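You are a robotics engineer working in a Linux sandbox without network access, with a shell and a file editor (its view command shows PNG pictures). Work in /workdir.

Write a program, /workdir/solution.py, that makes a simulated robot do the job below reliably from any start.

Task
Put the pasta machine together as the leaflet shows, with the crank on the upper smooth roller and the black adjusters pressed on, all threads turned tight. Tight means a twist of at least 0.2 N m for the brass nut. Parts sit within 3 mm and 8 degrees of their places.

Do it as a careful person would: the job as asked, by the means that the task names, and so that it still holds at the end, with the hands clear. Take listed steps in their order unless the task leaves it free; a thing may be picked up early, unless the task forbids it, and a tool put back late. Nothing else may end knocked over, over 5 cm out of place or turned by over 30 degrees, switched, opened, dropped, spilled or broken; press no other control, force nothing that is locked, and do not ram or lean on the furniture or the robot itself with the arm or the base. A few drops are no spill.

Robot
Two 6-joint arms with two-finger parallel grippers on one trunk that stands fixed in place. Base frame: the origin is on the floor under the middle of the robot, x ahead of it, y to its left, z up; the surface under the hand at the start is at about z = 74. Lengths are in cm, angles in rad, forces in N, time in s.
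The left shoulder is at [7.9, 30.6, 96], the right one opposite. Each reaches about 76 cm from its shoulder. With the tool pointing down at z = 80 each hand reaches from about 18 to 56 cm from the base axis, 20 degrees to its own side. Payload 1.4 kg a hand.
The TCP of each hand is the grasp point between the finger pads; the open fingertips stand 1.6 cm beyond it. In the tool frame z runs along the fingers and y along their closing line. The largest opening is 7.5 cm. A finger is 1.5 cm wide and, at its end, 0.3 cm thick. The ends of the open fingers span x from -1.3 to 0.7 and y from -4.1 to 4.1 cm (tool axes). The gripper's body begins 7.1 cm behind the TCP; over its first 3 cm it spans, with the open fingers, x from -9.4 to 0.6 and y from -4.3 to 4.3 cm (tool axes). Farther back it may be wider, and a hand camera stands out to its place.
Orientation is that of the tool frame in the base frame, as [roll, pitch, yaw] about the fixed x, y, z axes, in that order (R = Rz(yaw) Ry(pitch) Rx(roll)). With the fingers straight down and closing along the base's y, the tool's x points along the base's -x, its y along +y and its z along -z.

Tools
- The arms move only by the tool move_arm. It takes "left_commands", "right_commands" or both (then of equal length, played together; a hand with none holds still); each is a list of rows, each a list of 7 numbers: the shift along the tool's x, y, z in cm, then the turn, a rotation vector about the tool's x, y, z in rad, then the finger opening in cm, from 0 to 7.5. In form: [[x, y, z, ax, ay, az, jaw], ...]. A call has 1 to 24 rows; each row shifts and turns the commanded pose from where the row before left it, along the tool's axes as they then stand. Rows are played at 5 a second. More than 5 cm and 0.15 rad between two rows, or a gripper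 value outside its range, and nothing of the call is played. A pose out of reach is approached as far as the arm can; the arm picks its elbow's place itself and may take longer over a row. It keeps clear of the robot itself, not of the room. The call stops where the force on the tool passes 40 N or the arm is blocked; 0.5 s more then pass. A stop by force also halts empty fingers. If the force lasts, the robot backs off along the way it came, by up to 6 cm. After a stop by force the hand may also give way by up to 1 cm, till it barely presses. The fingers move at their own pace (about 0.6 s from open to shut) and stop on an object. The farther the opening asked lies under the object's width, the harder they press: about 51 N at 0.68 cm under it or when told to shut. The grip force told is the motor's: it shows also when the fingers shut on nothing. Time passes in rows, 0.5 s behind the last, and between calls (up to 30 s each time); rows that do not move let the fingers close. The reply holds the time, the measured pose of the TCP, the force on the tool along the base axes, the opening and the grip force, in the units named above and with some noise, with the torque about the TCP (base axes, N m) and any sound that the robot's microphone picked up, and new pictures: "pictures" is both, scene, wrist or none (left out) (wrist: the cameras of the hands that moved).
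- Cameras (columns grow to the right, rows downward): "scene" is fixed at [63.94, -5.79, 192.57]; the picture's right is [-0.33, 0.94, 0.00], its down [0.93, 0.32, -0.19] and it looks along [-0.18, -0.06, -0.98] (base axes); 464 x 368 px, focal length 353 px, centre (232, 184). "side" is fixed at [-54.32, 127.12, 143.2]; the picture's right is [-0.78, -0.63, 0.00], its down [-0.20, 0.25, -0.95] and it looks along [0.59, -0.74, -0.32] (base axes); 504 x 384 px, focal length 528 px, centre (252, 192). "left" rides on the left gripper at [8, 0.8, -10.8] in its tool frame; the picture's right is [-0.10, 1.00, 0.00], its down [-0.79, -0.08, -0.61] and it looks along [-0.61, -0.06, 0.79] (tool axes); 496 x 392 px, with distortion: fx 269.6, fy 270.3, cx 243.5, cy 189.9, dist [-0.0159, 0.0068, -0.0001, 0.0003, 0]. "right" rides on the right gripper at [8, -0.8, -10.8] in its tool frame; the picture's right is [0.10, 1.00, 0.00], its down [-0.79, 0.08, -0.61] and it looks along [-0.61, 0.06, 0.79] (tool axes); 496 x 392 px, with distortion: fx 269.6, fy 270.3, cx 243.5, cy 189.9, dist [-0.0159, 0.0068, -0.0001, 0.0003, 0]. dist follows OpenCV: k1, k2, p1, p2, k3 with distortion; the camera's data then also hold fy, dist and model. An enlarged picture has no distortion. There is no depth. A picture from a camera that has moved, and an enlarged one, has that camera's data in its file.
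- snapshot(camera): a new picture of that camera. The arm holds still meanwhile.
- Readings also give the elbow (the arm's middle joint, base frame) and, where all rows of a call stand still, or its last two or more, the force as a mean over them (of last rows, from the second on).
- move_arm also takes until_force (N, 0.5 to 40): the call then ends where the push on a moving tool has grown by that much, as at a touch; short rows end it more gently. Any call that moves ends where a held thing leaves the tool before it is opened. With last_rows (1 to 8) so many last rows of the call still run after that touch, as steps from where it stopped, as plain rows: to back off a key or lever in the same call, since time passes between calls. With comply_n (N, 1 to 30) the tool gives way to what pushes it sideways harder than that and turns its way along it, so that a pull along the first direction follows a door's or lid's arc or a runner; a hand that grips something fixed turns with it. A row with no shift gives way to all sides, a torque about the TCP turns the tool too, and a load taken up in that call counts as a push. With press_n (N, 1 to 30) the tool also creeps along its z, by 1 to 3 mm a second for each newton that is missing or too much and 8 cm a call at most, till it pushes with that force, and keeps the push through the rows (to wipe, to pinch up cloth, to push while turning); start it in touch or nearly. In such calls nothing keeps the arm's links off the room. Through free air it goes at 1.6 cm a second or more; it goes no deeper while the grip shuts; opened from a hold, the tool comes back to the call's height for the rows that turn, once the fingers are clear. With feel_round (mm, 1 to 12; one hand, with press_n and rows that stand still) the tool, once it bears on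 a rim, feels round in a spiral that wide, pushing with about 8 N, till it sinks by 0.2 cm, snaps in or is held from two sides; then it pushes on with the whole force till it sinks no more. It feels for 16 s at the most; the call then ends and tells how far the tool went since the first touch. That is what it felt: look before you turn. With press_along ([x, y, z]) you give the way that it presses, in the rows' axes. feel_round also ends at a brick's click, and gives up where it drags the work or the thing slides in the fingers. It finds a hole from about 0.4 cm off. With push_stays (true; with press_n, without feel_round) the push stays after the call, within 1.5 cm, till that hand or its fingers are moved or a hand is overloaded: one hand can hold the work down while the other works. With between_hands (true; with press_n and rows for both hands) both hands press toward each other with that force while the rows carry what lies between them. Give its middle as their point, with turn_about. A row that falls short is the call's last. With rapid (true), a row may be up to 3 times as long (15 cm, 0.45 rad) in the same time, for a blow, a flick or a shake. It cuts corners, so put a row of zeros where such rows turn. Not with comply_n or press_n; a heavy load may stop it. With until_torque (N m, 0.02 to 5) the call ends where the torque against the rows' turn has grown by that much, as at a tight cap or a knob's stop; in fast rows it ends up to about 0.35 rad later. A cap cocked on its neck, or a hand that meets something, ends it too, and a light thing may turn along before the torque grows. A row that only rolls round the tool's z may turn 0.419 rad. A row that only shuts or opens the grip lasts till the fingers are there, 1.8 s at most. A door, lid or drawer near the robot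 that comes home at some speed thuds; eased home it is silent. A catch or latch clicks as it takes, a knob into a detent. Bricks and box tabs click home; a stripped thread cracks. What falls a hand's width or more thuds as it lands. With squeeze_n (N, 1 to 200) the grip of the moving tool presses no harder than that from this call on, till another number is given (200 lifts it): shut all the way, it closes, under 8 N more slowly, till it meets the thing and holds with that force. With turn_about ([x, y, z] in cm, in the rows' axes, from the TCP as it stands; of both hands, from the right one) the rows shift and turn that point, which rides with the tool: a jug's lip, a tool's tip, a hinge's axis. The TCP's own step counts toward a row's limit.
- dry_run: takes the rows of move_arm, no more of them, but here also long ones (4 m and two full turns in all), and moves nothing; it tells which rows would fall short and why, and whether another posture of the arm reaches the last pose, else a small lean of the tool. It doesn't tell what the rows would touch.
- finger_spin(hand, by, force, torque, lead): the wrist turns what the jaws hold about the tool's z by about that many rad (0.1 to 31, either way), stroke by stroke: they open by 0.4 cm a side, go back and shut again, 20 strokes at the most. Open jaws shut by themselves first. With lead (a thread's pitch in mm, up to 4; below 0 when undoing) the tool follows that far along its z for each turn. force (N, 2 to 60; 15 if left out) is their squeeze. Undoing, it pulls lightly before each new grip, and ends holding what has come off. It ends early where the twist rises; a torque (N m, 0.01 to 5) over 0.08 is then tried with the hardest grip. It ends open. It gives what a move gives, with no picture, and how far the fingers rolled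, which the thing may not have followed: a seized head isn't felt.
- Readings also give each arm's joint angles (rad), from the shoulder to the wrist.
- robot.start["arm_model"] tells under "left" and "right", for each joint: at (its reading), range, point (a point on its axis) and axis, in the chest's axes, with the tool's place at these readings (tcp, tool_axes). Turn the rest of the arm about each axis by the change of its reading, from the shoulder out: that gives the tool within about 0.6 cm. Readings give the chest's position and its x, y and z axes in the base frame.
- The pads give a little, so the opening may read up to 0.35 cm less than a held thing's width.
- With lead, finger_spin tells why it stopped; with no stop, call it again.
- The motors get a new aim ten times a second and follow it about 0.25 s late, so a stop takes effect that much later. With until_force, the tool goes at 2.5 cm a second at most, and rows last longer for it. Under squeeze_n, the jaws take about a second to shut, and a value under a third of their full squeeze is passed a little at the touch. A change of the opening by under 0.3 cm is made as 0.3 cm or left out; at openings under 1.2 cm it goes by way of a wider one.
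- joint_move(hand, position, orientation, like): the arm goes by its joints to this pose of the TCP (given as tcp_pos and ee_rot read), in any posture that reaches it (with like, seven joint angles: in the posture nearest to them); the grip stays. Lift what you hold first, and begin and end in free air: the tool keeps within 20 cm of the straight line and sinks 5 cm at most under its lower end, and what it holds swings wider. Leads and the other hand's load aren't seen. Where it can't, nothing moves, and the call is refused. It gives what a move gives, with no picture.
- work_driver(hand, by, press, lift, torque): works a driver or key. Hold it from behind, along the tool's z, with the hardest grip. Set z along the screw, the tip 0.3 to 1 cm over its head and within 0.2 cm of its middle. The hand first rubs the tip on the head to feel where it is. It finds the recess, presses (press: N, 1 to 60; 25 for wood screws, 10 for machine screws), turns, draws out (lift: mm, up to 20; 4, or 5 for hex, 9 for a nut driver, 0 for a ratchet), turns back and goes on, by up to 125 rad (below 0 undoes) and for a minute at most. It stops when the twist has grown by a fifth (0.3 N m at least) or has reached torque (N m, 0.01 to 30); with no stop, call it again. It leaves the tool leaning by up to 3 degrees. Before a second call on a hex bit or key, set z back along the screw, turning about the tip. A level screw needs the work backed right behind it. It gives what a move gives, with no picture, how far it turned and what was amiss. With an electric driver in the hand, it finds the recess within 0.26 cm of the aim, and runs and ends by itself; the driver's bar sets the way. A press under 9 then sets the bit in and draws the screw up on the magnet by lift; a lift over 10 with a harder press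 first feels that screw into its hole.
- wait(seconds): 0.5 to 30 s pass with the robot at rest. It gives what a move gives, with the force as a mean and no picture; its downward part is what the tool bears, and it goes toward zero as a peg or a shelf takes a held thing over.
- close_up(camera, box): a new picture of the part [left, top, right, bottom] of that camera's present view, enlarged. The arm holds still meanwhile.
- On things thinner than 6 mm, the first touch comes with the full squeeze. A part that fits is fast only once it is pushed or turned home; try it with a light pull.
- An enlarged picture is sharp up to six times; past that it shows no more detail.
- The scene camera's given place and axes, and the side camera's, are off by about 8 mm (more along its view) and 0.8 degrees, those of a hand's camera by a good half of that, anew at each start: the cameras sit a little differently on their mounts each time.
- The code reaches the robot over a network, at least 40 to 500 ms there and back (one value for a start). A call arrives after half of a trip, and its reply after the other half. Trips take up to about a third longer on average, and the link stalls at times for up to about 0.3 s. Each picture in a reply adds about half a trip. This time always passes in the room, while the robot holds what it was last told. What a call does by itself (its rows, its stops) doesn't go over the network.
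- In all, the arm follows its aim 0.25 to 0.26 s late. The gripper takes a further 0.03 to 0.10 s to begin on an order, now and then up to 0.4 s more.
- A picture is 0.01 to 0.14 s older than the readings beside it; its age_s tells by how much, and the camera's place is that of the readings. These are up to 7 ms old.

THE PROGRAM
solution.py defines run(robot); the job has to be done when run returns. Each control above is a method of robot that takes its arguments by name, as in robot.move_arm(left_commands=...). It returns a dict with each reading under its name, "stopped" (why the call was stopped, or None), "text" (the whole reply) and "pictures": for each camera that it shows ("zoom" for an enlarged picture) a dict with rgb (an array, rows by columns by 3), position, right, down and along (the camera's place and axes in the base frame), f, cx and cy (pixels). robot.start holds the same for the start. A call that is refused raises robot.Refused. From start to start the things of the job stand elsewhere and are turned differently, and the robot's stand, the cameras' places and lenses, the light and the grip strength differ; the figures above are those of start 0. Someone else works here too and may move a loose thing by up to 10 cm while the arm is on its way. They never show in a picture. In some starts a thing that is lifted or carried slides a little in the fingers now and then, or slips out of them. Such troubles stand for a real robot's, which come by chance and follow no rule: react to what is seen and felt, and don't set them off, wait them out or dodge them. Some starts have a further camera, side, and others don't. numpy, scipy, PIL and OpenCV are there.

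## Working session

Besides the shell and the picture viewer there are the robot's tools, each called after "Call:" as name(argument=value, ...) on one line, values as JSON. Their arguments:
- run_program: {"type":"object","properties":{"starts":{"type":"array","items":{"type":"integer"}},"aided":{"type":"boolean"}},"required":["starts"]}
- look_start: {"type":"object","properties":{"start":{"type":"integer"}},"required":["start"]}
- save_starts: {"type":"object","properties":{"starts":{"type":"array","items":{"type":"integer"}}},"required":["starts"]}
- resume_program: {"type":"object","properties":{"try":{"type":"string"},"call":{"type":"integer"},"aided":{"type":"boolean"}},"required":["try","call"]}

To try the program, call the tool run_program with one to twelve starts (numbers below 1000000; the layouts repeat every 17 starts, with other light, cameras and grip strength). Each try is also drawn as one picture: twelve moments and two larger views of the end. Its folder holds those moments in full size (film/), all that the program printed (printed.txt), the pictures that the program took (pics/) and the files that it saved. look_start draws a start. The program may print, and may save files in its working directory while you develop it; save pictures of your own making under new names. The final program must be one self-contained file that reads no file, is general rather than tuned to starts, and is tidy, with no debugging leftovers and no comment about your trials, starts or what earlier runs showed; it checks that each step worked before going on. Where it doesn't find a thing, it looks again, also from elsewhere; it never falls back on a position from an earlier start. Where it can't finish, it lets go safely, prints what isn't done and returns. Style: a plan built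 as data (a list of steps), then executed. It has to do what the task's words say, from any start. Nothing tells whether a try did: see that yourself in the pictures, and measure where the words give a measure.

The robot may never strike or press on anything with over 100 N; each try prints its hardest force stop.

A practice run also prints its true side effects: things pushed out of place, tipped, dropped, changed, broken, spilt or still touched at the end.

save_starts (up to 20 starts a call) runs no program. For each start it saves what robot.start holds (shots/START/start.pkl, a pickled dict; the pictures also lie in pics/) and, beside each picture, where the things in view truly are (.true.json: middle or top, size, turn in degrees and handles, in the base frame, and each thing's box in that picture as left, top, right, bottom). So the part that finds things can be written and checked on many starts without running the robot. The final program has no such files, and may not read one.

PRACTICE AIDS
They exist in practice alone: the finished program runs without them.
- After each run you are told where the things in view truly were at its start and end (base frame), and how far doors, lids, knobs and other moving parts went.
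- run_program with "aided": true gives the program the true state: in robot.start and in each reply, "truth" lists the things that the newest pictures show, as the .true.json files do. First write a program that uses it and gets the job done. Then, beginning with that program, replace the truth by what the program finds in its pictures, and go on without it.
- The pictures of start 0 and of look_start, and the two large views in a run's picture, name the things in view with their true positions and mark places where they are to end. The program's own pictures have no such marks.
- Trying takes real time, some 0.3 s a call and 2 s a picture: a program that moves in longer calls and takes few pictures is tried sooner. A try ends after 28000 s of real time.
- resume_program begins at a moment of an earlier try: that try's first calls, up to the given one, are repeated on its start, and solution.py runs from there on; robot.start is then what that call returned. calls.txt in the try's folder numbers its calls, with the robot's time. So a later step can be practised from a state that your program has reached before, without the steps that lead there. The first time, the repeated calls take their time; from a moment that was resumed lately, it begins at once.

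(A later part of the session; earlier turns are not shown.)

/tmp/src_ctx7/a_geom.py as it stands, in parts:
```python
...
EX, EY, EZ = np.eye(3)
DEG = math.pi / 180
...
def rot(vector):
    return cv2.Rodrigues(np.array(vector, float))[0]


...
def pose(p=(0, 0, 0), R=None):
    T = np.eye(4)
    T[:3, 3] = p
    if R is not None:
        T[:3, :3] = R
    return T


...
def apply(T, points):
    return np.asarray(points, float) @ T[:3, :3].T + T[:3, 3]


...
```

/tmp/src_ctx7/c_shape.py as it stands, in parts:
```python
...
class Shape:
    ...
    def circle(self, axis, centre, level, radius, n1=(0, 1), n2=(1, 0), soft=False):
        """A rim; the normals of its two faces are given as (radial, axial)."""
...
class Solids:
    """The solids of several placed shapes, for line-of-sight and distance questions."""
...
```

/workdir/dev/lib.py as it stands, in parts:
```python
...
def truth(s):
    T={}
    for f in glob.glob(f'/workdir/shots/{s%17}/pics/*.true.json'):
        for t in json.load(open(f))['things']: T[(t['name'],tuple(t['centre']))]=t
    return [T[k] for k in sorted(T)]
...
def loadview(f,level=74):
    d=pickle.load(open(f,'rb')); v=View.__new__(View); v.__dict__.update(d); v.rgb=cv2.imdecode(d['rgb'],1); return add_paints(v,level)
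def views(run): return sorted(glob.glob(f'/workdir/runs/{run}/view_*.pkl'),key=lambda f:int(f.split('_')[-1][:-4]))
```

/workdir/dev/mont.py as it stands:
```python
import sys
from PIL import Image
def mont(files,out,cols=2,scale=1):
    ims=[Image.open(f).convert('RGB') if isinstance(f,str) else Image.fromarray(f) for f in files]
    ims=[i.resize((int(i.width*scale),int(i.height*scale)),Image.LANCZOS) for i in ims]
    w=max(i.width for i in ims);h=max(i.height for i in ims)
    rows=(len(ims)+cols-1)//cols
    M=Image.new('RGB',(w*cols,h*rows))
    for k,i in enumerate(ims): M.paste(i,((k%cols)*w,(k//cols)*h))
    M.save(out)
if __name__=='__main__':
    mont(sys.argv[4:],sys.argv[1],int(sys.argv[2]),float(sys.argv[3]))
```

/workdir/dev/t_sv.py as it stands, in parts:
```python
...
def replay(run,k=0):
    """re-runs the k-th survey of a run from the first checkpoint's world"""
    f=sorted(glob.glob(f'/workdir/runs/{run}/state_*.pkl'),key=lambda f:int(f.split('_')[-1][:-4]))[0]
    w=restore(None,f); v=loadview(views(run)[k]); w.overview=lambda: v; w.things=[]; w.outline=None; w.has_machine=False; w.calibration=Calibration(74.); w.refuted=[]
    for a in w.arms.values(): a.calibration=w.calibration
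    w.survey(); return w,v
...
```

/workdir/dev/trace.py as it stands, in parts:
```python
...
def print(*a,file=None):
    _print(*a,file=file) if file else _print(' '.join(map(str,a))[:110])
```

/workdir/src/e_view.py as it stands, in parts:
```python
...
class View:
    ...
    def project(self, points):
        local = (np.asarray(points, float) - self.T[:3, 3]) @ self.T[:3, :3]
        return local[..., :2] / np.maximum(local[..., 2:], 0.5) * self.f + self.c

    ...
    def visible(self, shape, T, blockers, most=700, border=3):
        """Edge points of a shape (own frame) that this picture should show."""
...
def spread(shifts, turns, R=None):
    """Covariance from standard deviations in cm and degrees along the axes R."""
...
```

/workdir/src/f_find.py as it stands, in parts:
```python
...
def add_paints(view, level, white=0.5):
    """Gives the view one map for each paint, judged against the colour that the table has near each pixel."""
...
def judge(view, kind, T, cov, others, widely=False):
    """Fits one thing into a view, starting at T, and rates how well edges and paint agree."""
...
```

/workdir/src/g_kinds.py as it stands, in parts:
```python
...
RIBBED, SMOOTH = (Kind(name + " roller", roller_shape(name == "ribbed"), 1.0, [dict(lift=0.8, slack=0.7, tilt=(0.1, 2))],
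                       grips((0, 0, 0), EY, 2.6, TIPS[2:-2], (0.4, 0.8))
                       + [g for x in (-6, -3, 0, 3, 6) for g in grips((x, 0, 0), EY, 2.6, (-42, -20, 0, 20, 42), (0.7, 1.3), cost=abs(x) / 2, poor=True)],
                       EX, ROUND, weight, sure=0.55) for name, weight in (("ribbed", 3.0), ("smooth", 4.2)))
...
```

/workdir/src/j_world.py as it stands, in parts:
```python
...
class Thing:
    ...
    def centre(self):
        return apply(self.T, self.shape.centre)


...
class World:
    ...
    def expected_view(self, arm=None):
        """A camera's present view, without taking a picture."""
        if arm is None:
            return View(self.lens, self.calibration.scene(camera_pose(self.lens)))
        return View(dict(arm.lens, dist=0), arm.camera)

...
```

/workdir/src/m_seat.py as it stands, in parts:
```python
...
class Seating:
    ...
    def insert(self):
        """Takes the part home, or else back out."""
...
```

```bash
cd /workdir; grep -nE "TROUBLE|LOST|TEXT|STEP|CHECK" runs/041_start54/log.txt | cut -c1-200 | head -30; ls runs/041_start54/*.pkl; grep -nE "TROUBLE|LOST|TEXT|STEP|CHECK" runs/041_start52/log.txt | cut -c1-160 | head -30; ls runs/041_start52/*.pkl; sed -n 1,39p dev/trace.py
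```

```text
1:c0 p0 t0 STEP find the parts
15:c19 p15 t10 CHECKPOINT 1 real 33 cpu 10
16:c19 p15 t10 STEP learn the errors of the arms
30:c50 p27 t112 CHECKPOINT 2 real 88 cpu 13
31:c50 p27 t112 STEP bring the base within reach
52:c94 p36 t218 CHECKPOINT cleared real 180 cpu 24
71:c129 p53 t267 CHECKPOINT 3 real 247 cpu 33
72:c129 p53 t267 STEP gather the far parts
73:c129 p53 t267 CHECKPOINT 4 real 250 cpu 36
74:c129 p53 t267 STEP fit the side frame at the guard end
294:c322 p86 t727 TROUBLE the side frame at the guard end does not go in 
295:c323 p86 t729 STEP fit the side frame at the guard end
435:c432 p107 t960 TROUBLE the side frame at the guard end does not go in 
452:c457 p123 t985 STEP fit the side frame at the guard end
583:c571 p144 t1262 TROUBLE the side frame at the guard end does not go in 
584:c572 p144 t1263 TROUBLE there is no place to put the side frame 
585:c573 p144 t1265 TROUBLE there is no place to put the side frame 
586:c574 p144 t1266 TROUBLE there is no place to put the side frame 
587:c575 p144 t1268 TROUBLE there is no place to put the side frame 
588:c576 p144 t1269 TROUBLE there is no place to put the side frame 
runs/041_start54/rec.pkl
runs/041_start54/state_129.pkl
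runs/041_start54/state_19.pkl
runs/041_start54/state_50.pkl
runs/041_start54/state_94.pkl
runs/041_start54/view_129.pkl
runs/041_start54/view_19.pkl
runs/041_start54/view_457.pkl
1:c0 p0 t0 STEP find the parts
41:c44 p36 t41 CHECKPOINT 1 real 66 cpu 24
42:c44 p36 t41 STEP learn the errors of the arms
55:c72 p48 t119 CHECKPOINT 2 real 109 cpu 26
56:c72 p48 t119 STEP bring the base within reach
86:c140 p62 t267 TEXT ['heard: thud, thud', 'stopped in row 7 (right hand): the held thing left the tool; the commanded pose is now the measured one'] 'thud, th
88:c141 p62 t268 LOST adjuster [37.31 -7.46 88.61]
89:c141 p62 t268 TROUBLE the adjuster slipped out of the fingers 
129:c186 p98 t315 STEP bring the base within reach
137:c204 p101 t371 CHECKPOINT cleared real 377 cpu 70
180:c264 p139 t459 CHECKPOINT 3 real 500 cpu 97
181:c264 p139 t459 STEP gather the far parts
182:c264 p139 t459 CHECKPOINT 4 real 503 cpu 99
183:c264 p139 t459 STEP fit the side frame at the guard end
211:c304 p147 t558 CHECKPOINT 5 real 615 cpu 104
212:c304 p147 t558 STEP fit the side frame at the crank end
373:c434 p170 t858 TROUBLE the machine is not where it was 
413:c477 p206 t904 STEP fit the side frame at the crank end
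416:c480 p207 t923 TROUBLE the machine is not where it was 
456:c523 p243 t970 STEP fit the side frame at the crank end
464:c532 p248 t998 TROUBLE the machine is not where it was 
504:c575 p284 t1044 STEP fit the side frame at the crank end
507:c578 p285 t1063 TROUBLE the machine is not where it was 
547:c621 p321 t1110 STEP fit the side frame at the crank end
550:c624 p322 t1127 TROUBLE the machine is not where it was 
590:c667 p358 t1172 STEP fit the side frame at the crank end
596:c673 p361 t1193 TROUBLE the machine is not where it was 
636:c716 p397 t1237 STEP fit the side frame at the crank end
642:c722 p400 t1260 TROUBLE the machine is not where it was 
682:c765 p436 t1304 STEP fit the side frame at the crank end
runs/041_start52/rec.pkl
runs/041_start52/state_204.pkl
runs/041_start52/state_264.pkl
runs/041_start52/state_304.pkl
runs/041_start52/state_44.pkl
runs/041_start52/state_72.pkl
runs/041_start52/view_158.pkl
runs/041_start52/view_16.pkl
runs/041_start52/view_172.pkl
runs/041_start52/view_186.pkl
runs/041_start52/view_236.pkl
runs/041_start52/view_250.pkl
runs/041_start52/view_264.pkl
runs/041_start52/view_30.pkl
runs/041_start52/view_44.pkl
runs/041_start52/view_449.pkl
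runs/041_start52/view_463.pkl
runs/041_start52/view_477.pkl
runs/041_start52/view_495.pkl
runs/041_start52/view_509.pkl
runs/041_start52/view_523.pkl
runs/041_start52/view_547.pkl
runs/041_start52/view_561.pkl
runs/041_start52/view_575.pkl
runs/041_start52/view_593.pkl
runs/041_start52/view_607.pkl
runs/041_start52/view_621.pkl
runs/041_start52/view_639.pkl
runs/041_start52/view_653.pkl
runs/041_start52/view_667.pkl
runs/041_start52/view_688.pkl
runs/041_start52/view_702.pkl
runs/041_start52/view_716.pkl
runs/041_start52/view_737.pkl
runs/041_start52/view_751.pkl
runs/041_start52/view_765.pkl
import pickle, sys, os, traceback
np.set_printoptions(precision=2,suppress=True,linewidth=200)
cv2.setNumThreads(1)
_LOG=open('log.txt','w',buffering=1); _REC=open('rec.pkl','wb'); _T0=time.time(); _N=[0,0,0.0]
def trace(*a): print('c%d p%d t%.0f'%tuple(_N),*a,file=_LOG)
def record(*a): pickle.dump(a,_REC); _REC.flush()
class Counted:
    def __init__(s,r): s.r=r; s.start=r.start; s.Refused=r.Refused
    def __getattr__(s,n):
        def call(**k):
            _N[0]+=1; out=getattr(s.r,n)(**k); _N[1]+=bool(out.get('pictures')); _N[2]=out.get('time',_N[2])
            odd=[l for l in out.get('text','').split('\n') if l and not l.startswith(('time','left_','right_','chest','stops so','left joints','right joints','picture','zoom','camera'))]
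            if odd and n!='close_up' and n!='snapshot': trace('TEXT',odd,repr(out.get('heard')))
            return out
        return call
def _names():
    d={id(v):k for k,v in globals().items() if isinstance(v,(type,Kind,Shape)) and getattr(v,'__module__',__name__)==__name__}
    d.update({id(v.shape):k+'.shape' for k,v in globals().items() if isinstance(v,Kind)}); d.update({id(s):'SEATS[%d]'%k for k,s in enumerate(SEATS)}); return d
def checkpoint(world,tag):
    if isinstance(tag,list): world._done=tag; tag=len(tag)
    names=_names()
    class P(pickle.Pickler):
        def persistent_id(s,o): return 'ROBOT' if o is world.robot else names.get(id(o))
        def reducer_override(s,o):
            return (getattr,(type(o),'__new__')) if False else NotImplemented
    with open('state_%d.pkl'%_N[0],'wb') as f: P(f,protocol=1).dump(world)
    trace('CHECKPOINT',tag,'real %.0f cpu %.0f'%(time.time()-_T0,time.process_time()))
def restore(robot,f):
    class U(pickle.Unpickler):
        def persistent_load(s,n): return robot if n=='ROBOT' else eval(n)
    return U(open(f,'rb')).load()
_run=run
def main(robot): _run(robot)
def resume(robot,f):
    world=restore(robot,f); plan=make_plan(); carry_out(world,plan,{plan[k] for k in world._done})
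def run(robot):
    try: main(Counted(robot))
    except Exception: trace(traceback.format_exc()); print('CRASH')
    import resource; trace('END real %.0f cpu %.0f rss %d'%(time.time()-_T0,time.process_time(),resource.getrusage(0).ru_maxrss/1024))
```

```bash
cd /workdir; sed -n 436,462p runs/041_start54/log.txt | cut -c1-220;  sed -n 578,592p runs/041_start54/log.txt | cut -c1-220; sed -n 2,14p runs/041_start52/log.txt | cut -c1-250; sed -n 355,392p runs/041_start52/log.txt | cut -c1-200
```

```text
c435 p108 t966 held side frame support 0.43 seen 241 [0.07 0.02 0.06] [ 0.56 -2.95  0.06] width 1.39
c435 p108 t966 held side frame support 0.78 seen 211 [-0.01 -0.09  1.05] [ 1.15 -0.13  0.47] width 1.39
c437 p108 t970 put side frame [-0.65  0.    0.02]
c457 p123 t985 sight None support 0.65 seen 880 strain 2.4 [-0.21  0.03  0.01] [-0.01 -0.   -0.27]
c457 p123 t985 survey gear guard [([65.9, 28.1, 79.2], 117, np.float64(0.83))]
c457 p123 t985 survey side frame [([59.7, 30.1, 79.6], 120, np.float64(0.86)), ([58.6, -25.5, 79.5], 87, np.float64(0.86))]
c457 p123 t985 survey ribbed roller [([50.2, 40.9, 76.1], -86, np.float64(0.71)), ([37.2, 39.9, 76.1], -86, np.float64(0.7))]
c457 p123 t985 survey smooth roller [([43.7, 40.4, 76.0], -86, np.float64(0.87)), ([62.9, 48.2, 75.6], 42, np.float64(0.73))]
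c457 p123 t985 survey top bar [([40.7, -25.0, 75.7], -103, np.float64(0.88)), ([42.2, -19.1, 75.7], -88, np.float64(0.76))]
c457 p123 t985 survey crank [([51.0, -37.9, 74.8], 178, np.float64(0.71))]
c457 p123 t985 survey slide block [([42.2, -37.6, 74.8], 87, np.float64(0.88)), ([43.7, 21.2, 74.8], 82, np.float64(0.83)), ([40.0, 26.3, 74.8], 172, np.float64(0.81)), ([49.7, 27.7, 74.8], 149, np.float64(0.74))]
c457 p123 t985 survey brass nut [([37.5, -36.8, 74.8], 0, np.float64(0.96)), ([55.0, -10.8, 74.8], 0, np.float64(0.9))]
c457 p123 t985 survey adjuster [([46.5, -32.5, 75.0], 115, np.float64(0.76)), ([65.1, -32.3, 75.0], -125, np.float64(0.75))]
c457 p123 t985 survey roller rack [([46.6, 41.1, 75.3], 94, np.float64(0.78))]
c457 p123 t985 survey frame rack [([58.7, -22.4, 74.6], 87, np.float64(0.77))]
c457 p123 t985 survey bar rack []
c457 p123 t985 STEP fit the side frame at the guard end
c460 p124 t1010 rivals [(np.float64(0.68), np.float64(0.7), np.float64(0.03), 0)]
c460 p124 t1010 thing side frame score 0.69 [-1.61 -0.41 -0.62] turn 0.5 [58.08 29.73 78.97]
c460 p124 t1010 pick left side frame off 1.78 0.5 room 1.19 margin 0.93
c462 p125 t1014 rivals [(np.float64(0.55), np.float64(0.75), 0.0, 0), (np.float64(0.53), np.float64(0.64), 0.0, 0), (np.float64(0.14), np.float64(0.27), np.float64(0.23), 1), (np.float64(0.19), np.float64(0.29), 0.0, 1)]
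c462 p125 t1014 thing side frame score 0.61 [ 0.27 -0.1  -0.03] turn 0.2 [58.36 29.64 78.94]
c462 p125 t1014 pick left side frame off 0.30 0.2 room 0.94 margin 0.91
c467 p126 t1024 held side frame support 0.75 seen 182 [-0.06  0.06  0.45] [0.1  0.76 0.99] width 1.39
c469 p127 t1030 held side frame support 0.83 seen 187 [-0.02  0.01  0.06] [-0.11 -0.43  0.01] width 1.39
c471 p127 t1035 put side frame [-0.32  0.17 -0.25]
c476 p128 t1042 rivals [(np.float64(0.67), np.float64(0.64), 0.0, 0)]
c567 p144 t1250 held side frame support 0.73 seen 218 [ 0.11 -0.01 -0.01] [ 0.13  0.77 -0.31] width 1.42
c567 p144 t1250   in touch [-0.24 -0.41  0.61] [-0.67  0.42 -1.61]
c568 p144 t1253   move 1.37 [ 0.21 -0.38  0.  ] 1.9 -> [-0.58 -0.36  0.89] [ 0.23  1.83 -0.45] [4.0, -3.6, -7.6]
c569 p144 t1256   move [-2.22] [ 0.21 -0.38  0.  ] 1.9 -> [-0.37 -0.19  0.64] [ 1.1  1.7 -0.5] [-2.7, -0.3, 18.6]
c571 p144 t1262   move 14.4 [-0.44 -0.24  0.  ] 0.0 -> [-0.74 -0.48 14.43] [-0.    0.26 -0.82] [-3.7, 0.5, -3.5]
c571 p144 t1262 TROUBLE the side frame at the guard end does not go in 
c572 p144 t1263 TROUBLE there is no place to put the side frame 
c573 p144 t1265 TROUBLE there is no place to put the side frame 
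c574 p144 t1266 TROUBLE there is no place to put the side frame 
c575 p144 t1268 TROUBLE there is no place to put the side frame 
c576 p144 t1269 TROUBLE there is no place to put the side frame 
c577 p144 t1271 END real 1727 cpu 71 rss 525
c16 p12 t8 sight None support 0.82 seen 884 strain 0.1 [-0.18 -0.51  0.23] [ 0.2  -0.03 -0.03]
c16 p12 t8 survey gear guard [([64.6, 33.8, 79.4], -101, np.float64(0.83))]
c16 p12 t8 survey side frame [([54.1, -20.9, 79.8], 90, np.float64(0.89)), ([54.0, -13.9, 79.8], 90, np.float64(0.84))]
c16 p12 t8 survey ribbed roller [([45.1, 45.3, 76.1], -102, np.float64(0.65)), ([32.5, 49.2, 76.2], -102, np.float64(0.64))]
c16 p12 t8 survey smooth roller [([38.7, 46.5, 76.2], -102, np.float64(0.78)), ([74.8, -2.4, 76.2], -88, np.float64(0.45))]
c16 p12 t8 survey top bar [([64.7, -6.5, 75.7], -80, np.float64(0.92)), ([33.5, -12.8, 75.8], -111, np.float64(0.88))]
c16 p12 t8 survey crank [([40.9, 3.9, 75.0], -77, np.float64(0.72))]
c16 p12 t8 survey slide block [([44.8, -6.3, 74.9], 96, np.float64(0.83)), ([39.7, 20.9, 74.9], 92, np.float64(0.78)), ([29.8, 14.4, 74.9], 74, np.float64(0.77)), ([43.9, 12.2, 74.9], 122, np.float64(0.75))]
c16 p12 t8 survey brass nut [([34.1, -26.9, 74.9], 0, np.float64(0.92)), ([61.0, -28.4, 74.9], 0, np.float64(0.82))]
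c16 p12 t8 survey adjuster [([51.1, -37.3, 75.1], 89, np.float64(0.81)), ([32.0, -3.1, 75.1], -14, np.float64(0.71))]
c16 p12 t8 survey roller rack [([42.0, 46.3, 75.5], 78, np.float64(0.74))]
c16 p12 t8 survey frame rack [([53.7, -17.8, 74.8], 180, np.float64(0.62))]
c16 p12 t8 survey bar rack [([36.1, -15.8, 74.6], 77, np.float64(0.86))]
c416 p167 t810   move 1.37 [-0.07 -0.2   0.  ] -0.7 -> [-2.86  0.28  1.85] [1.09 4.47 0.17] [1.0, 4.0, -5.0]
c417 p167 t814   move [ 0.92 -1.62] [-0.07 -0.2   0.  ] -0.7 -> [-3.87  0.93  0.45] [2.82 6.07 0.58] [-3.2, 4.7, 4.0]
c418 p167 t817   move 1.37 [0.17 0.08 0.  ] 1.5 -> [-2.85  0.33  1.95] [1.26 4.57 2.71] [0.9, 4.9, -4.4]
c419 p167 t819   move 1.3199999999999998 [0. 0. 0.] 0.0 -> [-2.87  0.23  1.9 ] [0.74 4.8  1.11] [-0.8, 2.1, -3.8]
c420 p167 t823   move [ 0.92 -1.74] [0.17 0.08 0.  ] 1.5 -> [-4.07  1.05  0.55] [2.94 6.93 3.08] [-4.2, 5.2, 6.2]
c421 p167 t826   move 1.37 [-0.19  0.11  0.  ] -1.6 -> [-3.    0.56  1.76] [ 0.97  4.79 -0.89] [-1.6, 3.0, -3.6]
c422 p167 t830   move [ 0.92 -1.86] [-0.19  0.11  0.  ] -1.6 -> [-4.08  1.4   0.29] [ 3.06  6.5  -0.56] [-1.9, 4.8, 3.7]
c423 p168 t830 sight right support 0.53 seen 237 strain 0.2 [-0.    0.01 -0.  ] [ 0.02 -0.    0.01]
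c423 p168 t830 held side frame support 0.61 seen 197 [ 0.18 -0.    0.09] [ 0.12 -0.84  0.44] width 1.39
c423 p168 t830   in touch [-4.08  0.96  0.42] [ 3.88  6.63 -1.05]
c424 p168 t834   move 1.37 [ 0.1  -0.26  0.  ] 0.8 -> [-3.06 -0.22  1.82] [0.61 5.03 2.17] [0.1, 4.7, -4.5]
c425 p168 t838   move [ 0.92 -1.98] [ 0.1  -0.26  0.  ] 0.8 -> [-4.31  0.82  0.4 ] [3.1  7.25 2.58] [-1.9, 5.6, 5.5]
c426 p168 t841   move 1.37 [0.06 0.28 0.  ] 0.6 -> [-3.08  0.24  1.78] [0.82 4.74 2.31] [-1.0, 5.2, -4.8]
c427 p168 t845   move [ 0.92 -2.1 ] [0.06 0.28 0.  ] 0.6 -> [-4.13  1.33  0.13] [2.94 6.54 2.14] [-1.8, 5.1, 8.9]
c428 p168 t848   move -1.2 [-2.07  0.66  0.  ] 0.0 -> [-4.24  1.3   0.03] [2.15 3.53 0.65] [-2.2, -0.7, 5.1]
c432 p169 t853 measure side frame support 0.45 seen 240 [-0.02  0.01  1.15] [-1.12 -0.72 -0.96]
c434 p170 t858 sight right support 0.36 seen 692 strain 11.4 [ 0.25 -0.1   0.03] [ 0.06 -0.32 -0.16]
c434 p170 t858 sight right support 0.42 seen 701 strain 3.4 [ 0.08 -0.33  0.09] [ 0.37 -0.57 -0.41]
c434 p170 t858 TROUBLE the machine is not where it was 
c449 p182 t866 sight None support 0.65 seen 1115 strain 0.9 [0.02 0.06 0.02] [-0.01  0.01 -0.01]
c449 p182 t866 survey gear guard [([65.2, 33.6, 79.2], -101, np.float64(0.83))]
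c449 p182 t866 survey side frame []
c449 p182 t866 survey ribbed roller [([45.7, 44.9, 76.0], -102, np.float64(0.63)), ([33.0, 48.5, 75.9], -102, np.float64(0.63))]
c449 p182 t866 survey smooth roller [([39.3, 46.6, 75.9], -102, np.float64(0.83)), ([75.3, -3.7, 76.0], 92, np.float64(0.44))]
c449 p182 t866 survey top bar [([65.2, -6.7, 75.5], -80, np.float64(0.92)), ([34.0, -13.0, 75.6], -111, np.float64(0.86))]
c449 p182 t866 survey crank [([38.0, 28.4, 74.8], -30, np.float64(0.75))]
c449 p182 t866 survey slide block [([43.8, -30.2, 74.8], 90, np.float64(0.85)), ([47.2, 31.5, 74.8], 89, np.float64(0.8)), ([59.2, 43.5, 74.8], 91, np.float64(0.76)), ([30.3, 14.2, 74.8], 74, np.float
c449 p182 t866 survey brass nut [([34.6, -27.0, 74.8], 0, np.float64(0.93)), ([61.4, -28.6, 74.8], 0, np.float64(0.87))]
c449 p182 t866 survey adjuster [([51.5, -37.5, 75.0], 87, np.float64(0.82)), ([52.2, -30.7, 75.0], -7, np.float64(0.71))]
c449 p182 t866 survey roller rack [([42.6, 46.1, 75.3], 78, np.float64(0.76))]
c449 p182 t866 survey frame rack [([54.2, -18.1, 74.6], 2, np.float64(0.71))]
c449 p182 t866 survey bar rack [([36.5, -15.9, 74.4], 77, np.float64(0.86))]
c463 p194 t885 sight None support 0.65 seen 1115 strain 0.6 [0.02 0.04 0.01] [-0.01  0.   -0.01]
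c463 p194 t885 survey gear guard [([65.2, 33.6, 79.2], -101, np.float64(0.83))]
c463 p194 t885 survey side frame []
c463 p194 t885 survey ribbed roller [([33.0, 48.5, 75.9], -102, np.float64(0.63)), ([45.7, 45.1, 75.9], -102, np.float64(0.63))]
c463 p194 t885 survey smooth roller [([39.3, 46.6, 75.9], -102, np.float64(0.84)), ([75.3, -2.2, 75.9], -88, np.float64(0.46))]
c463 p194 t885 survey top bar [([65.2, -6.7, 75.5], -80, np.float64(0.92)), ([34.0, -13.0, 75.6], -111, np.float64(0.86))]
```

```bash
cd /workdir/dev; cat > t_aside.py <<'E'
import sys,re,glob,collections
import numpy as np
G={'side frame':12,'lower':6.45-.55,'upper':3.85-.55,'slide':2.1,'top bar':2.4,'nut':1.25,'guard':10.8,'adjuster':1.0,'crank':2.1}
st=collections.defaultdict(list)
for run in sys.argv[1:]:
    key=None; cur=[]
    for l in open(f'../runs/{run}/log.txt'):
        if ' STEP ' in l:
            name=l.split('STEP')[1].split(' at the')[0]; key=next((k for k in G if k in name),None) if ' fit ' in l else None; cur=[]
        if key and '  move' in l:
            v=np.array(l.split('-> [')[1].split(']')[0].split(),float)
            h=v[0] if key=='crank' else v[2]; a=v[1:] if key=='crank' else v[:2]
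            if h<G[key]-.7: cur.append(a)
        if key and 'CHECKPOINT' in l and cur: st[key].append('%.1f/%.1f'%tuple(np.abs(cur).max(0))); cur=[]
for k,v in st.items(): print(k,' '.join(v))
E
python3 t_aside.py 041_start53 041_start55 041_start56 040_start48 039_start51 $(ls ../runs | grep -E "^03[5-8]"); grep -n "move" ../runs/041_start52/log.txt | sed -n 18,34p | cut -c1-150
```

```text
240:c327 p154 t606   move [12.3 10.6] [-0.15 -0.05  0.  ] -0.0 -> [-0.16 -0.06 12.1 ] [ 0.4  -0.07  1.11] [-2.3, -0.2, 11.5]
241:c328 p154 t608   move 13.0 [ 0.1  -0.09  0.  ] 0.0 -> [ 0.09 -0.17 12.87] [ 0.03 -0.07  0.31] [0.2, -0.7, -4.5]
242:c329 p154 t611   move [12.3 10.6] [ 0.1  -0.09  0.  ] 0.0 -> [ 0.13 -0.07 12.09] [ 0.35  0.35 -0.03] [-1.8, 0.1, 10.8]
243:c330 p154 t613   move 13.0 [-0.06  0.17  0.  ] -0.0 -> [-0.12  0.17 13.06] [-0.02 -0.07  0.15] [-2.1, -1.7, -3.5]
244:c331 p154 t616   move [12.3 10.6] [-0.06  0.17  0.  ] -0.0 -> [-0.08  0.14 12.06] [0.36 0.39 0.13] [-3.8, -0.4, 10.8]
248:c333 p155 t618   move 13.0 [-0.07 -0.2   0.  ] -0.0 -> [ 0.08 -0.27 12.9 ] [-0.35 -0.13 -0.38] [-1.2, -1.7, -4.4]
249:c334 p155 t621   move [12.3 10.6] [-0.07 -0.2   0.  ] -0.0 -> [-0.1  -0.17 12.14] [ 1.07 -0.32  1.04] [-2.6, 0.5, 10.2]
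250:c335 p155 t623   move 13.0 [0.2  0.05 0.  ] 0.0 -> [ 0.24 -0.02 13.04] [ 0.12 -0.17  0.43] [-2.1, -1.4, -3.9]
251:c336 p155 t626   move [12.3 10.6] [0.2  0.05 0.  ] 0.0 -> [ 0.29  0.06 12.08] [ 0.2   0.22 -0.27] [-3.2, 0.9, 11.5]
252:c337 p155 t628   move 13.0 [-0.23  0.09  0.  ] -0.0 -> [-0.22 -0.12 12.91] [-0.16 -0.04  0.12] [-1.9, -2.4, -3.6]
253:c338 p155 t631   move [12.3 10.6] [-0.23  0.09  0.  ] -0.0 -> [-0.15  0.26 12.08] [ 0.55 -0.01  0.58] [-2.7, 1.5, 11.7]
257:c340 p156 t633   move 13.0 [ 0.02 -0.4   0.  ] 0.0 -> [ 0.03 -0.47 13.08] [-0.09 -0.01 -0.14] [0.8, -0.3, -3.8]
258:c341 p156 t636   move [12.3 10.6] [ 0.02 -0.4   0.  ] 0.0 -> [ 0.08 -0.28 12.08] [0.48 0.03 0.73] [-3.0, 0.5, 11.1]
259:c342 p156 t638   move 13.0 [0.   0.15 0.  ] 0.0 -> [ 0.12  0.12 12.92] [-0.04 -0.31  0.07] [-1.1, -2.0, -5.0]
260:c343 p156 t641   move [12.3 10.6] [0.   0.15 0.  ] 0.0 -> [-0.    0.07 12.06] [0.31 0.38 0.  ] [-2.7, -0.6, 11.3]
261:c344 p156 t643   move 13.0 [-0.22 -0.14  0.  ] -0.0 -> [ 0.01 -0.05 12.99] [ 0.08 -0.36  0.12] [-2.0, -2.9, -3.7]
262:c345 p156 t646   move [12.3 10.6] [-0.22 -0.14  0.  ] -0.0 -> [-0.29 -0.18 12.09] [ 0.56  0.06 -0.06] [-2.3, 0.2, 11.1]Traceback (most recent call last):
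  File "/workdir/dev/t_aside.py", line 7, in <module>
    for l in open(f'../runs/{run}/log.txt'):
             ~~~~^^^^^^^^^^^^^^^^^^^^^^^^^^
FileNotFoundError: [Errno 2] No such file or directory: '../runs/040_start48/log.txt'
```

```bash
cd /workdir/dev; cat t_dbg.py | head -50; ls ../shots | tr '\n' ' '
```

```text
import sys; runs=sys.argv[1:]; sys.argv=sys.argv[:1]
exec(open('t_sv.py').read())
import lib; lib.trace=lambda *a: None
for r in runs:
    t0=time.time(); w,v=replay(r); o=w.outline; print(report(w,int(r.split('start')[1])), o.min(0).round(), o.max(0).round(), '%.0fs'%(time.time()-t0))
0 1 10 1001 11 12 13 14 15 16 17 18 2 3 34 35 4 5 6 7 8 9 
```

```bash
cd /workdir/dev; python3 t_aside.py $(cd ../runs; ls -d 03[3-9]*/log.txt 04*/log.txt | cut -d/ -f1); sed -n 270,300p ../runs/041_start52/log.txt | grep move | cut -c1-150 | head -14; cat t_sv.py
```

```text
side frame 0.2/0.3 0.2/0.2 0.1/0.2 0.2/0.1 0.2/0.1 0.1/0.2 0.1/0.2 0.1/0.3 0.2/0.2 0.1/0.2 0.2/0.2 0.1/0.1 0.1/0.3 0.1/0.2 0.0/0.1 0.2/0.2 0.1/0.3 0.1/0.5
lower 0.1/0.1 0.1/0.1 0.1/0.1 0.2/0.2 0.1/0.1 0.0/0.1 0.1/0.1 0.1/0.2 0.2/0.1 0.2/0.1 0.2/0.0 0.1/0.1 0.2/0.2 0.4/0.3 0.1/0.0 0.1/0.1
upper 0.2/0.1 0.1/0.1 0.2/0.1 0.0/0.1 0.1/0.1 0.1/0.1 0.1/0.0 0.1/0.1 0.1/0.1 0.1/0.0 0.3/0.0 0.2/0.1 0.1/0.1 0.2/0.2 0.1/0.1 0.1/0.1
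slide 0.1/0.1 0.2/0.1 0.1/0.0 0.2/0.4 0.2/0.3 0.1/0.1 0.1/0.2 0.1/0.4 0.1/0.1 0.2/0.3 0.1/0.1 0.1/0.0 0.1/0.1 0.1/0.0 0.1/0.1 0.4/0.6 0.1/0.1 0.1/0.1 0.1/0.1 0.1/0.1 0.1/0.0 0.5/0.3 0.1/0.1 0.1/0.2 0.3/0.2 0.1/0.2 0.1/0.1 0.3/0.1 0.1/0.0 0.1/0.1
top bar 0.0/0.1 0.1/0.2 0.1/0.1 0.1/0.2 0.0/0.1 0.1/0.1 0.1/0.1 0.1/0.1 0.4/0.2 0.2/0.2 0.1/0.1 0.1/0.1
guard 0.3/0.5 0.4/0.4 0.2/0.3
adjuster 0.0/0.1 0.1/0.0 0.1/0.0 0.1/0.1 0.1/0.1 0.1/0.1
crank 0.1/0.2 0.2/0.3 0.2/0.1
c351 p157 t658   move 13.0 [-0.01 -0.3   0.  ] 0.0 -> [-0.05 -0.42 13.  ] [-0.11 -0.04  0.33] [0.6, -0.2, -4.5]
c352 p157 t661   move [12.3 10.6] [-0.01 -0.3   0.  ] 0.0 -> [-0.03 -0.02 12.06] [ 0.82  0.63 -0.2 ] [-3.9, 1.1, 10.8]
c354 p158 t664   move 13.0 [0.24 0.03 0.  ] 0.0 -> [ 0.4  -0.05 13.03] [-0.19 -0.22  0.17] [-1.9, -1.3, -4.8]
c355 p158 t666   move [12.3 10.6] [0.24 0.03 0.  ] 0.0 -> [ 0.25  0.04 12.04] [ 0.81 -0.18 -0.18] [-2.5, 0.1, 10.9]
c356 p158 t668   move 13.0 [-0.29 -0.06  0.  ] -0.0 -> [-0.26 -0.27 12.93] [-0.25  0.06 -0.16] [-1.8, -1.9, -3.7]
c357 p158 t671   move [12.3 10.6] [-0.29 -0.06  0.  ] -0.0 -> [-0.31  0.37 12.02] [0.92 0.07 0.06] [-2.6, 1.4, 11.5]
c358 p158 t673   move 13.0 [ 0.23 -0.58  0.  ] 0.0 -> [ 0.32 -0.65 12.99] [-0.19 -0.06  0.18] [0.6, -1.1, -3.9]
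c359 p158 t676   move [12.3 10.6] [ 0.23 -0.58  0.  ] 0.0 -> [ 0.08 -0.41 12.07] [ 1.29  0.12 -0.  ] [-2.0, -1.0, 11.2]
c361 p159 t679   move 13.0 [0.07 0.15 0.  ] -0.0 -> [ 0.15  0.13 12.97] [ 0.08 -0.28  0.1 ] [-2.4, -1.9, -3.5]
c362 p159 t682   move [12.3 10.6] [0.07 0.15 0.  ] -0.0 -> [ 0.15  0.03 12.01] [-0.06  0.25  0.1 ] [-1.9, 0.4, 10.7]
c363 p159 t683   move 13.0 [-0.23 -0.33  0.  ] -0.0 -> [-0.17 -0.27 13.1 ] [ 0.07 -0.17 -0.1 ] [-2.1, -3.0, -4.0]
c364 p159 t686   move [12.3 10.6] [-0.23 -0.33  0.  ] -0.0 -> [-0.26 -0.31 12.03] [0.62 0.28 0.61] [-2.9, 0.2, 10.6]
c365 p159 t688   move 13.0 [0.34 0.04 0.  ] 0.0 -> [ 0.49 -0.13 12.89] [-0.26 -0.27  0.13] [-2.5, -2.6, -3.6]
c366 p159 t691   move [12.3 10.6] [0.34 0.04 0.  ] 0.0 -> [ 0.28  0.12 12.02] [ 0.63  0.25 -0.04] [-2.3, 1.0, 10.9]
from lib import *
cv2.setNumThreads(1)
LOG=[]
def trace(*a): LOG.append(a)
def replay(run,k=0):
    """re-runs the k-th survey of a run from the first checkpoint's world"""
    f=sorted(glob.glob(f'/workdir/runs/{run}/state_*.pkl'),key=lambda f:int(f.split('_')[-1][:-4]))[0]
    w=restore(None,f); v=loadview(views(run)[k]); w.overview=lambda: v; w.things=[]; w.outline=None; w.has_machine=False; w.calibration=Calibration(74.); w.refuted=[]
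    for a in w.arms.values(): a.calibration=w.calibration
    w.survey(); return w,v
def report(w,s):
    tr=truth(s); line='%d'%s
    for k,n in KIT.items():
        f=w.loose(k); line+=' |'+k.name.split()[-1][:3]+(' MISS' if len(f)<n else '')
        for x in f:
            c=[t for t in tr if k.name in t['name']]; line+=' %02d'%(100*x.score)
            if c and k is not NUT:
                t=min(c,key=lambda t:np.linalg.norm(t['centre']-x.centre)); e=np.linalg.norm(t['centre']-x.centre); a=wrap((heading(x.T)-t['yaw']*DEG)*2*math.pi/k.rests[0].turns)*k.rests[0].turns/2/math.pi/DEG
                if (e>2.5 or abs(a)>6): line+='(%.1f,%.0f)'%(e,a)
    return line
if len(sys.argv)>1:
    for r in sys.argv[1:]:
        t0=time.time(); w,v=replay(r); print(report(w,int(r.split('start')[1])),'%.0fs'%(time.time()-t0))
```

Call:
save_starts(starts=[52,54,57])

```text
shots/52: start.pkl, pics/000_scene.true.json, pics/000_right.true.json, pics/000_left.true.json, pics/000_side.true.json
shots/54: start.pkl, pics/000_scene.true.json, pics/000_right.true.json, pics/000_left.true.json, pics/000_side.true.json
shots/57: start.pkl, pics/000_scene.true.json, pics/000_right.true.json, pics/000_left.true.json, pics/000_side.true.json
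```

```bash
cd /workdir/dev; python3 t_dbg.py 041_start52 041_start54 041_start57; python3 - <<'E'
from lib import *
for t in truth(52):
    if 'roller' in t['name']: print(t['name'],t['centre'],t['yaw'])
v=loadview('../runs/041_start52/view_44.pkl'); cv2.imwrite('/tmp/m.png',cv2.resize(v.rgb[:,:,::-1],None,fx=.8,fy=.8,interpolation=cv2.INTER_AREA)); print(v.rgb.shape)
x,y=v.project(np.array([48,44,76.])).astype(int); print(x,y)
E
```

```text
52 |gua 83 |fra 87 83 |rol 65 64 |rol 82 44(54.9,-124) |bar 91 88 |cra 71 |blo 83 78 76 75 |nut 92 78 |adj 80 71 |rac 73 |rac 62 |rac 86 [ 27. -50.] [96. 71.] 8s
54 |gua 81 |fra 86 83 |rol 69 67 |rol 89 77 |bar 86 76 |cra 76 |blo 86 81 80 79 |nut 92 87 |adj 76 73 |rac 71 |rac 80 |rac MISS [ 33. -51.] [105.  71.] 10s
57 |gua 90 |fra 90 89 |rol 69 60 |rol 84 70 |bar 85 83(1.2,179) |cra 78 |blo 81 78 78 74 |nut 84 83 |adj 82 80 |rac 66 |rac 74 |rac 86 [ 28. -57.] [98. 64.] 6s
ribbed roller [33.4, 47.7, 76.6] -103.0
ribbed roller [46.1, 44.9, 76.6] -103.0
smooth roller [39.7, 46.3, 76.6] -103.0
smooth roller [59.0, 50.1, 75.5] 36.0
(1146, 1445, 3)
525 303
```

View /tmp/m.png

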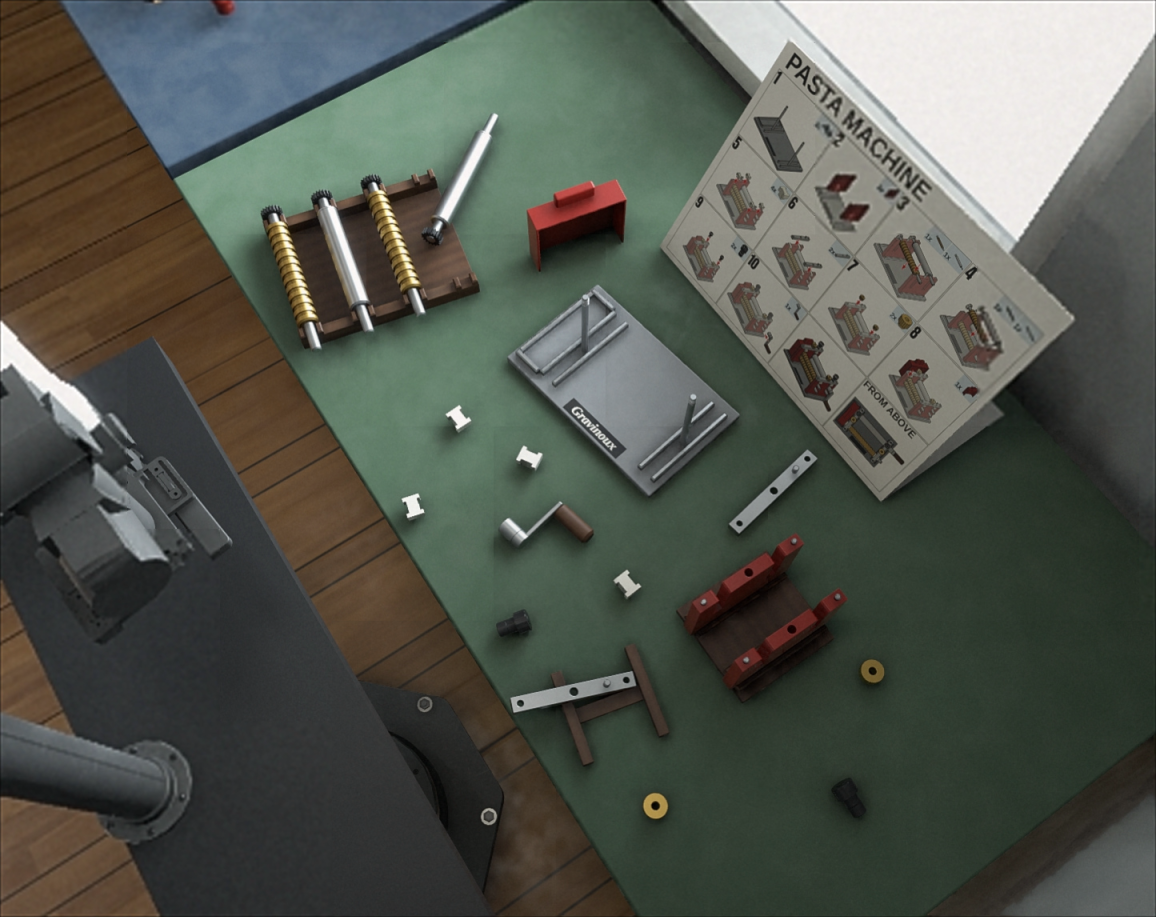

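```bash
cd /workdir/dev; cat t_d.py; python3 t_d.py 041_start52 SMOOTH 2>&1 | tail -30; grep -n "def roller_shape" -A16 ../src/d_parts.py
```

```text
import sys; args=sys.argv[1:]; sys.argv=sys.argv[:1]
exec(open('t_sv.py').read())
import lib; lib.trace=lambda *a: None
s=open('/workdir/src/f_find.py').read()
s=s[s.index('def search('):].replace("        cv2.circle(paint,","        if kind is %s: print(every_rest,middle.round(1),'dens %%.2f'%%density[y,x],[round(float(g[0]),2) for g in guesses],[(t.centre.round(1).tolist(),round(heading(t.T)/DEG),round(float(t.score),2)) for t in tries],on_table(middle))\n        cv2.circle(paint,"%args[1])
exec(s,lib.__dict__)
_tt=World.table_top
def tt(s,v):
    a=_tt(s,v); im=v.rgb.copy(); im[~a]//=3; save(cv2.resize(im,None,fx=.3,fy=.3,interpolation=cv2.INTER_AREA),'/tmp/allowed_%s.png'%args[0][-2:]); return a
World.table_top=tt
w,v=replay(args[0],int(args[2]) if len(args)>2 else 0)
False [38.5 44.4 76.1] dens 0.79 [0.77] [([38.7, 46.7, 76.1], -102, 0.82)] True
False [ 30.9 -12.   76.1] dens 0.78 [0.46] [([31.9, -12.6, 76.1], -17, 0.19)] True
False [ 36.2 -14.   76.1] dens 0.76 [0.46, 0.37] [([29.7, -11.9, 76.0], -17, 0.26), ([32.2, -12.5, 76.0], 164, 0.16)] True
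False [62.  -7.1 76.1] dens 0.74 [0.43, 0.39, 0.38] [([75.0, -6.3, 76.1], 92, 0.41), ([74.8, -2.4, 76.2], -88, 0.45), ([68.0, -5.8, 76.1], -167, 0.24)] True
False [68.5 -5.9 76.1] dens 0.72 [0.46, 0.41, 0.39] [([74.6, -3.5, 76.1], 95, 0.38), ([74.5, -3.5, 76.1], -91, 0.38), ([68.5, -6.0, 76.1], -169, 0.22)] True
False [54.4 47.1 76.1] dens 0.70 [0.65] [([57.7, 50.3, 76.1], 36, 0.32)] True
False [61.1 51.9 76.1] dens 0.69 [0.74] [([57.7, 50.3, 76.1], 36, 0.34)] True
False [44.7 -6.4 76.1] dens 0.67 [] [] True
False [37.8  5.4 76.1] dens 0.66 [] [] True
False [29.8 14.1 76.1] dens 0.65 [] [] True
False [39.7 20.8 76.1] dens 0.64 [] [] True
False [44.  12.  76.1] dens 0.63 [] [] True
False [ 74.3 -13.8  76.1] dens 0.24 [0.55, 0.52, 0.42] [([85.6, -12.7, 76.1], -178, 0.38), ([74.6, -3.4, 76.1], 95, 0.37), ([74.5, -2.2, 76.1], -91, 0.35)] True
False [43.   5.1 76.1] dens 0.24 [] [] True
31:def roller_shape(ribbed, body=7.5, radius=1.25, bevel=0.2, axle=0.58, tip=11.2, gear_a=-10.08, gear_b=-9.25, gear_r=1.3):
32-    """Origin at the middle of the drum; x toward the plain end."""
33-    s = Shape(0.2).rod(0, (0, 0), -body, body, radius, bevel=bevel)
34-    s.rod(0, (0, 0), body, tip, axle, (False, True)).rod(0, (0, 0), gear_b, -body, axle, (False, False))
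35-    s.rod(0, (0, 0), gear_a, gear_b, gear_r, (False, False), False).hole(0, (0, 0), gear_a, axle - 0.04, -1)
36-    for level, sign in ((gear_a + 0.08, -1), (gear_b, 1)):
37-        s.circle(0, (0, 0), level, gear_r - 0.1, (0, sign), (1, 0.5 * sign), soft=True)
38-    s.tint(BRASS if ribbed else STEEL, (-6, -3.6, -1.2, 1.2, 3.6, 6), (-0.4, 0.4)).tint(STEEL, (-8.3, 8.5, 10))
39-    return s.tint(BLACK, -9.7, (-0.7, 0, 0.7), (-0.5, 0.5)).finish()
40-
41-
42-def block_shape(long=1.2, inner=0.73, waist=0.6, wide=0.94, tall=1.91, under=1.0, foot=0.71):
43-    """Origin under the middle; x across the frame that it straddles."""
44-    half = [(long, -wide), (long, wide), (inner, wide), (inner, waist)]
45-    half += [(-x, y) for x, y in half[:1:-1]]
46-    outline = half + [(-x, -y) for x, y in half]
47-    s = Shape(0.08).prism(2, outline, under, tall, (False, True), False)
```

```bash
cd /workdir/dev; cat > /tmp/t_r.py <<'E'
import sys; sys.path.insert(0,'/workdir/dev'); import os; os.chdir('/workdir/dev')
exec(open('t_sv.py').read())
import lib; lib.trace=lambda *a: None
w,v=replay('041_start52'); v=add_paints(loadview(views('041_start52')[0]),74); v.T=w.expected_view().T
T=pose((57.7,50.3,76.1),rot(EZ*36*DEG)); ims=[]
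for wd,cov in ((False,SMOOTH.rests[0].spread(T,1.5)),(True,SMOOTH.rests[0].spread(T,1.5)),(True,spread((1,1,.7),(.1,4,5),T))):
    t0=time.time(); s=judge(v,SMOOTH,T,cov,[],wd); print(round(s.score,2),round(s.paint,2),s.centre.round(2),s.T[:3,0].round(3),time.time()-t0)
    im=cv2.resize(v.rgb[:,:,::-1],None,fx=3,fy=3,interpolation=cv2.INTER_CUBIC); e=v.visible(SMOOTH.shape,s.T,Solids([(SMOOTH.shape,s.T)]),250); p=v.project(s.centre).astype(int)
    for q in v.project(apply(s.T,e[:,:3])): cv2.circle(im,(int((q[0]*3+1)*8),int((q[1]*3+1)*8)),8,(255,255,0),-1,cv2.LINE_AA,3)
    ims.append(im[p[1]*3-300:p[1]*3+300,p[0]*3-200:p[0]*3+200])
cv2.imwrite('/tmp/m.png',np.hstack(ims))
E
python3 /tmp/t_r.py
```

```text
0.34 0.57 [57.72 50.31 76.05] [0.813 0.582 0.003] 0.012598752975463867
0.51 0.51 [58.3  49.27 75.92] [0.81  0.587 0.006] 0.16906952857971191
0.45 0.85 [57.89 50.05 75.81] [ 0.803  0.595 -0.03 ] 0.14092302322387695
```

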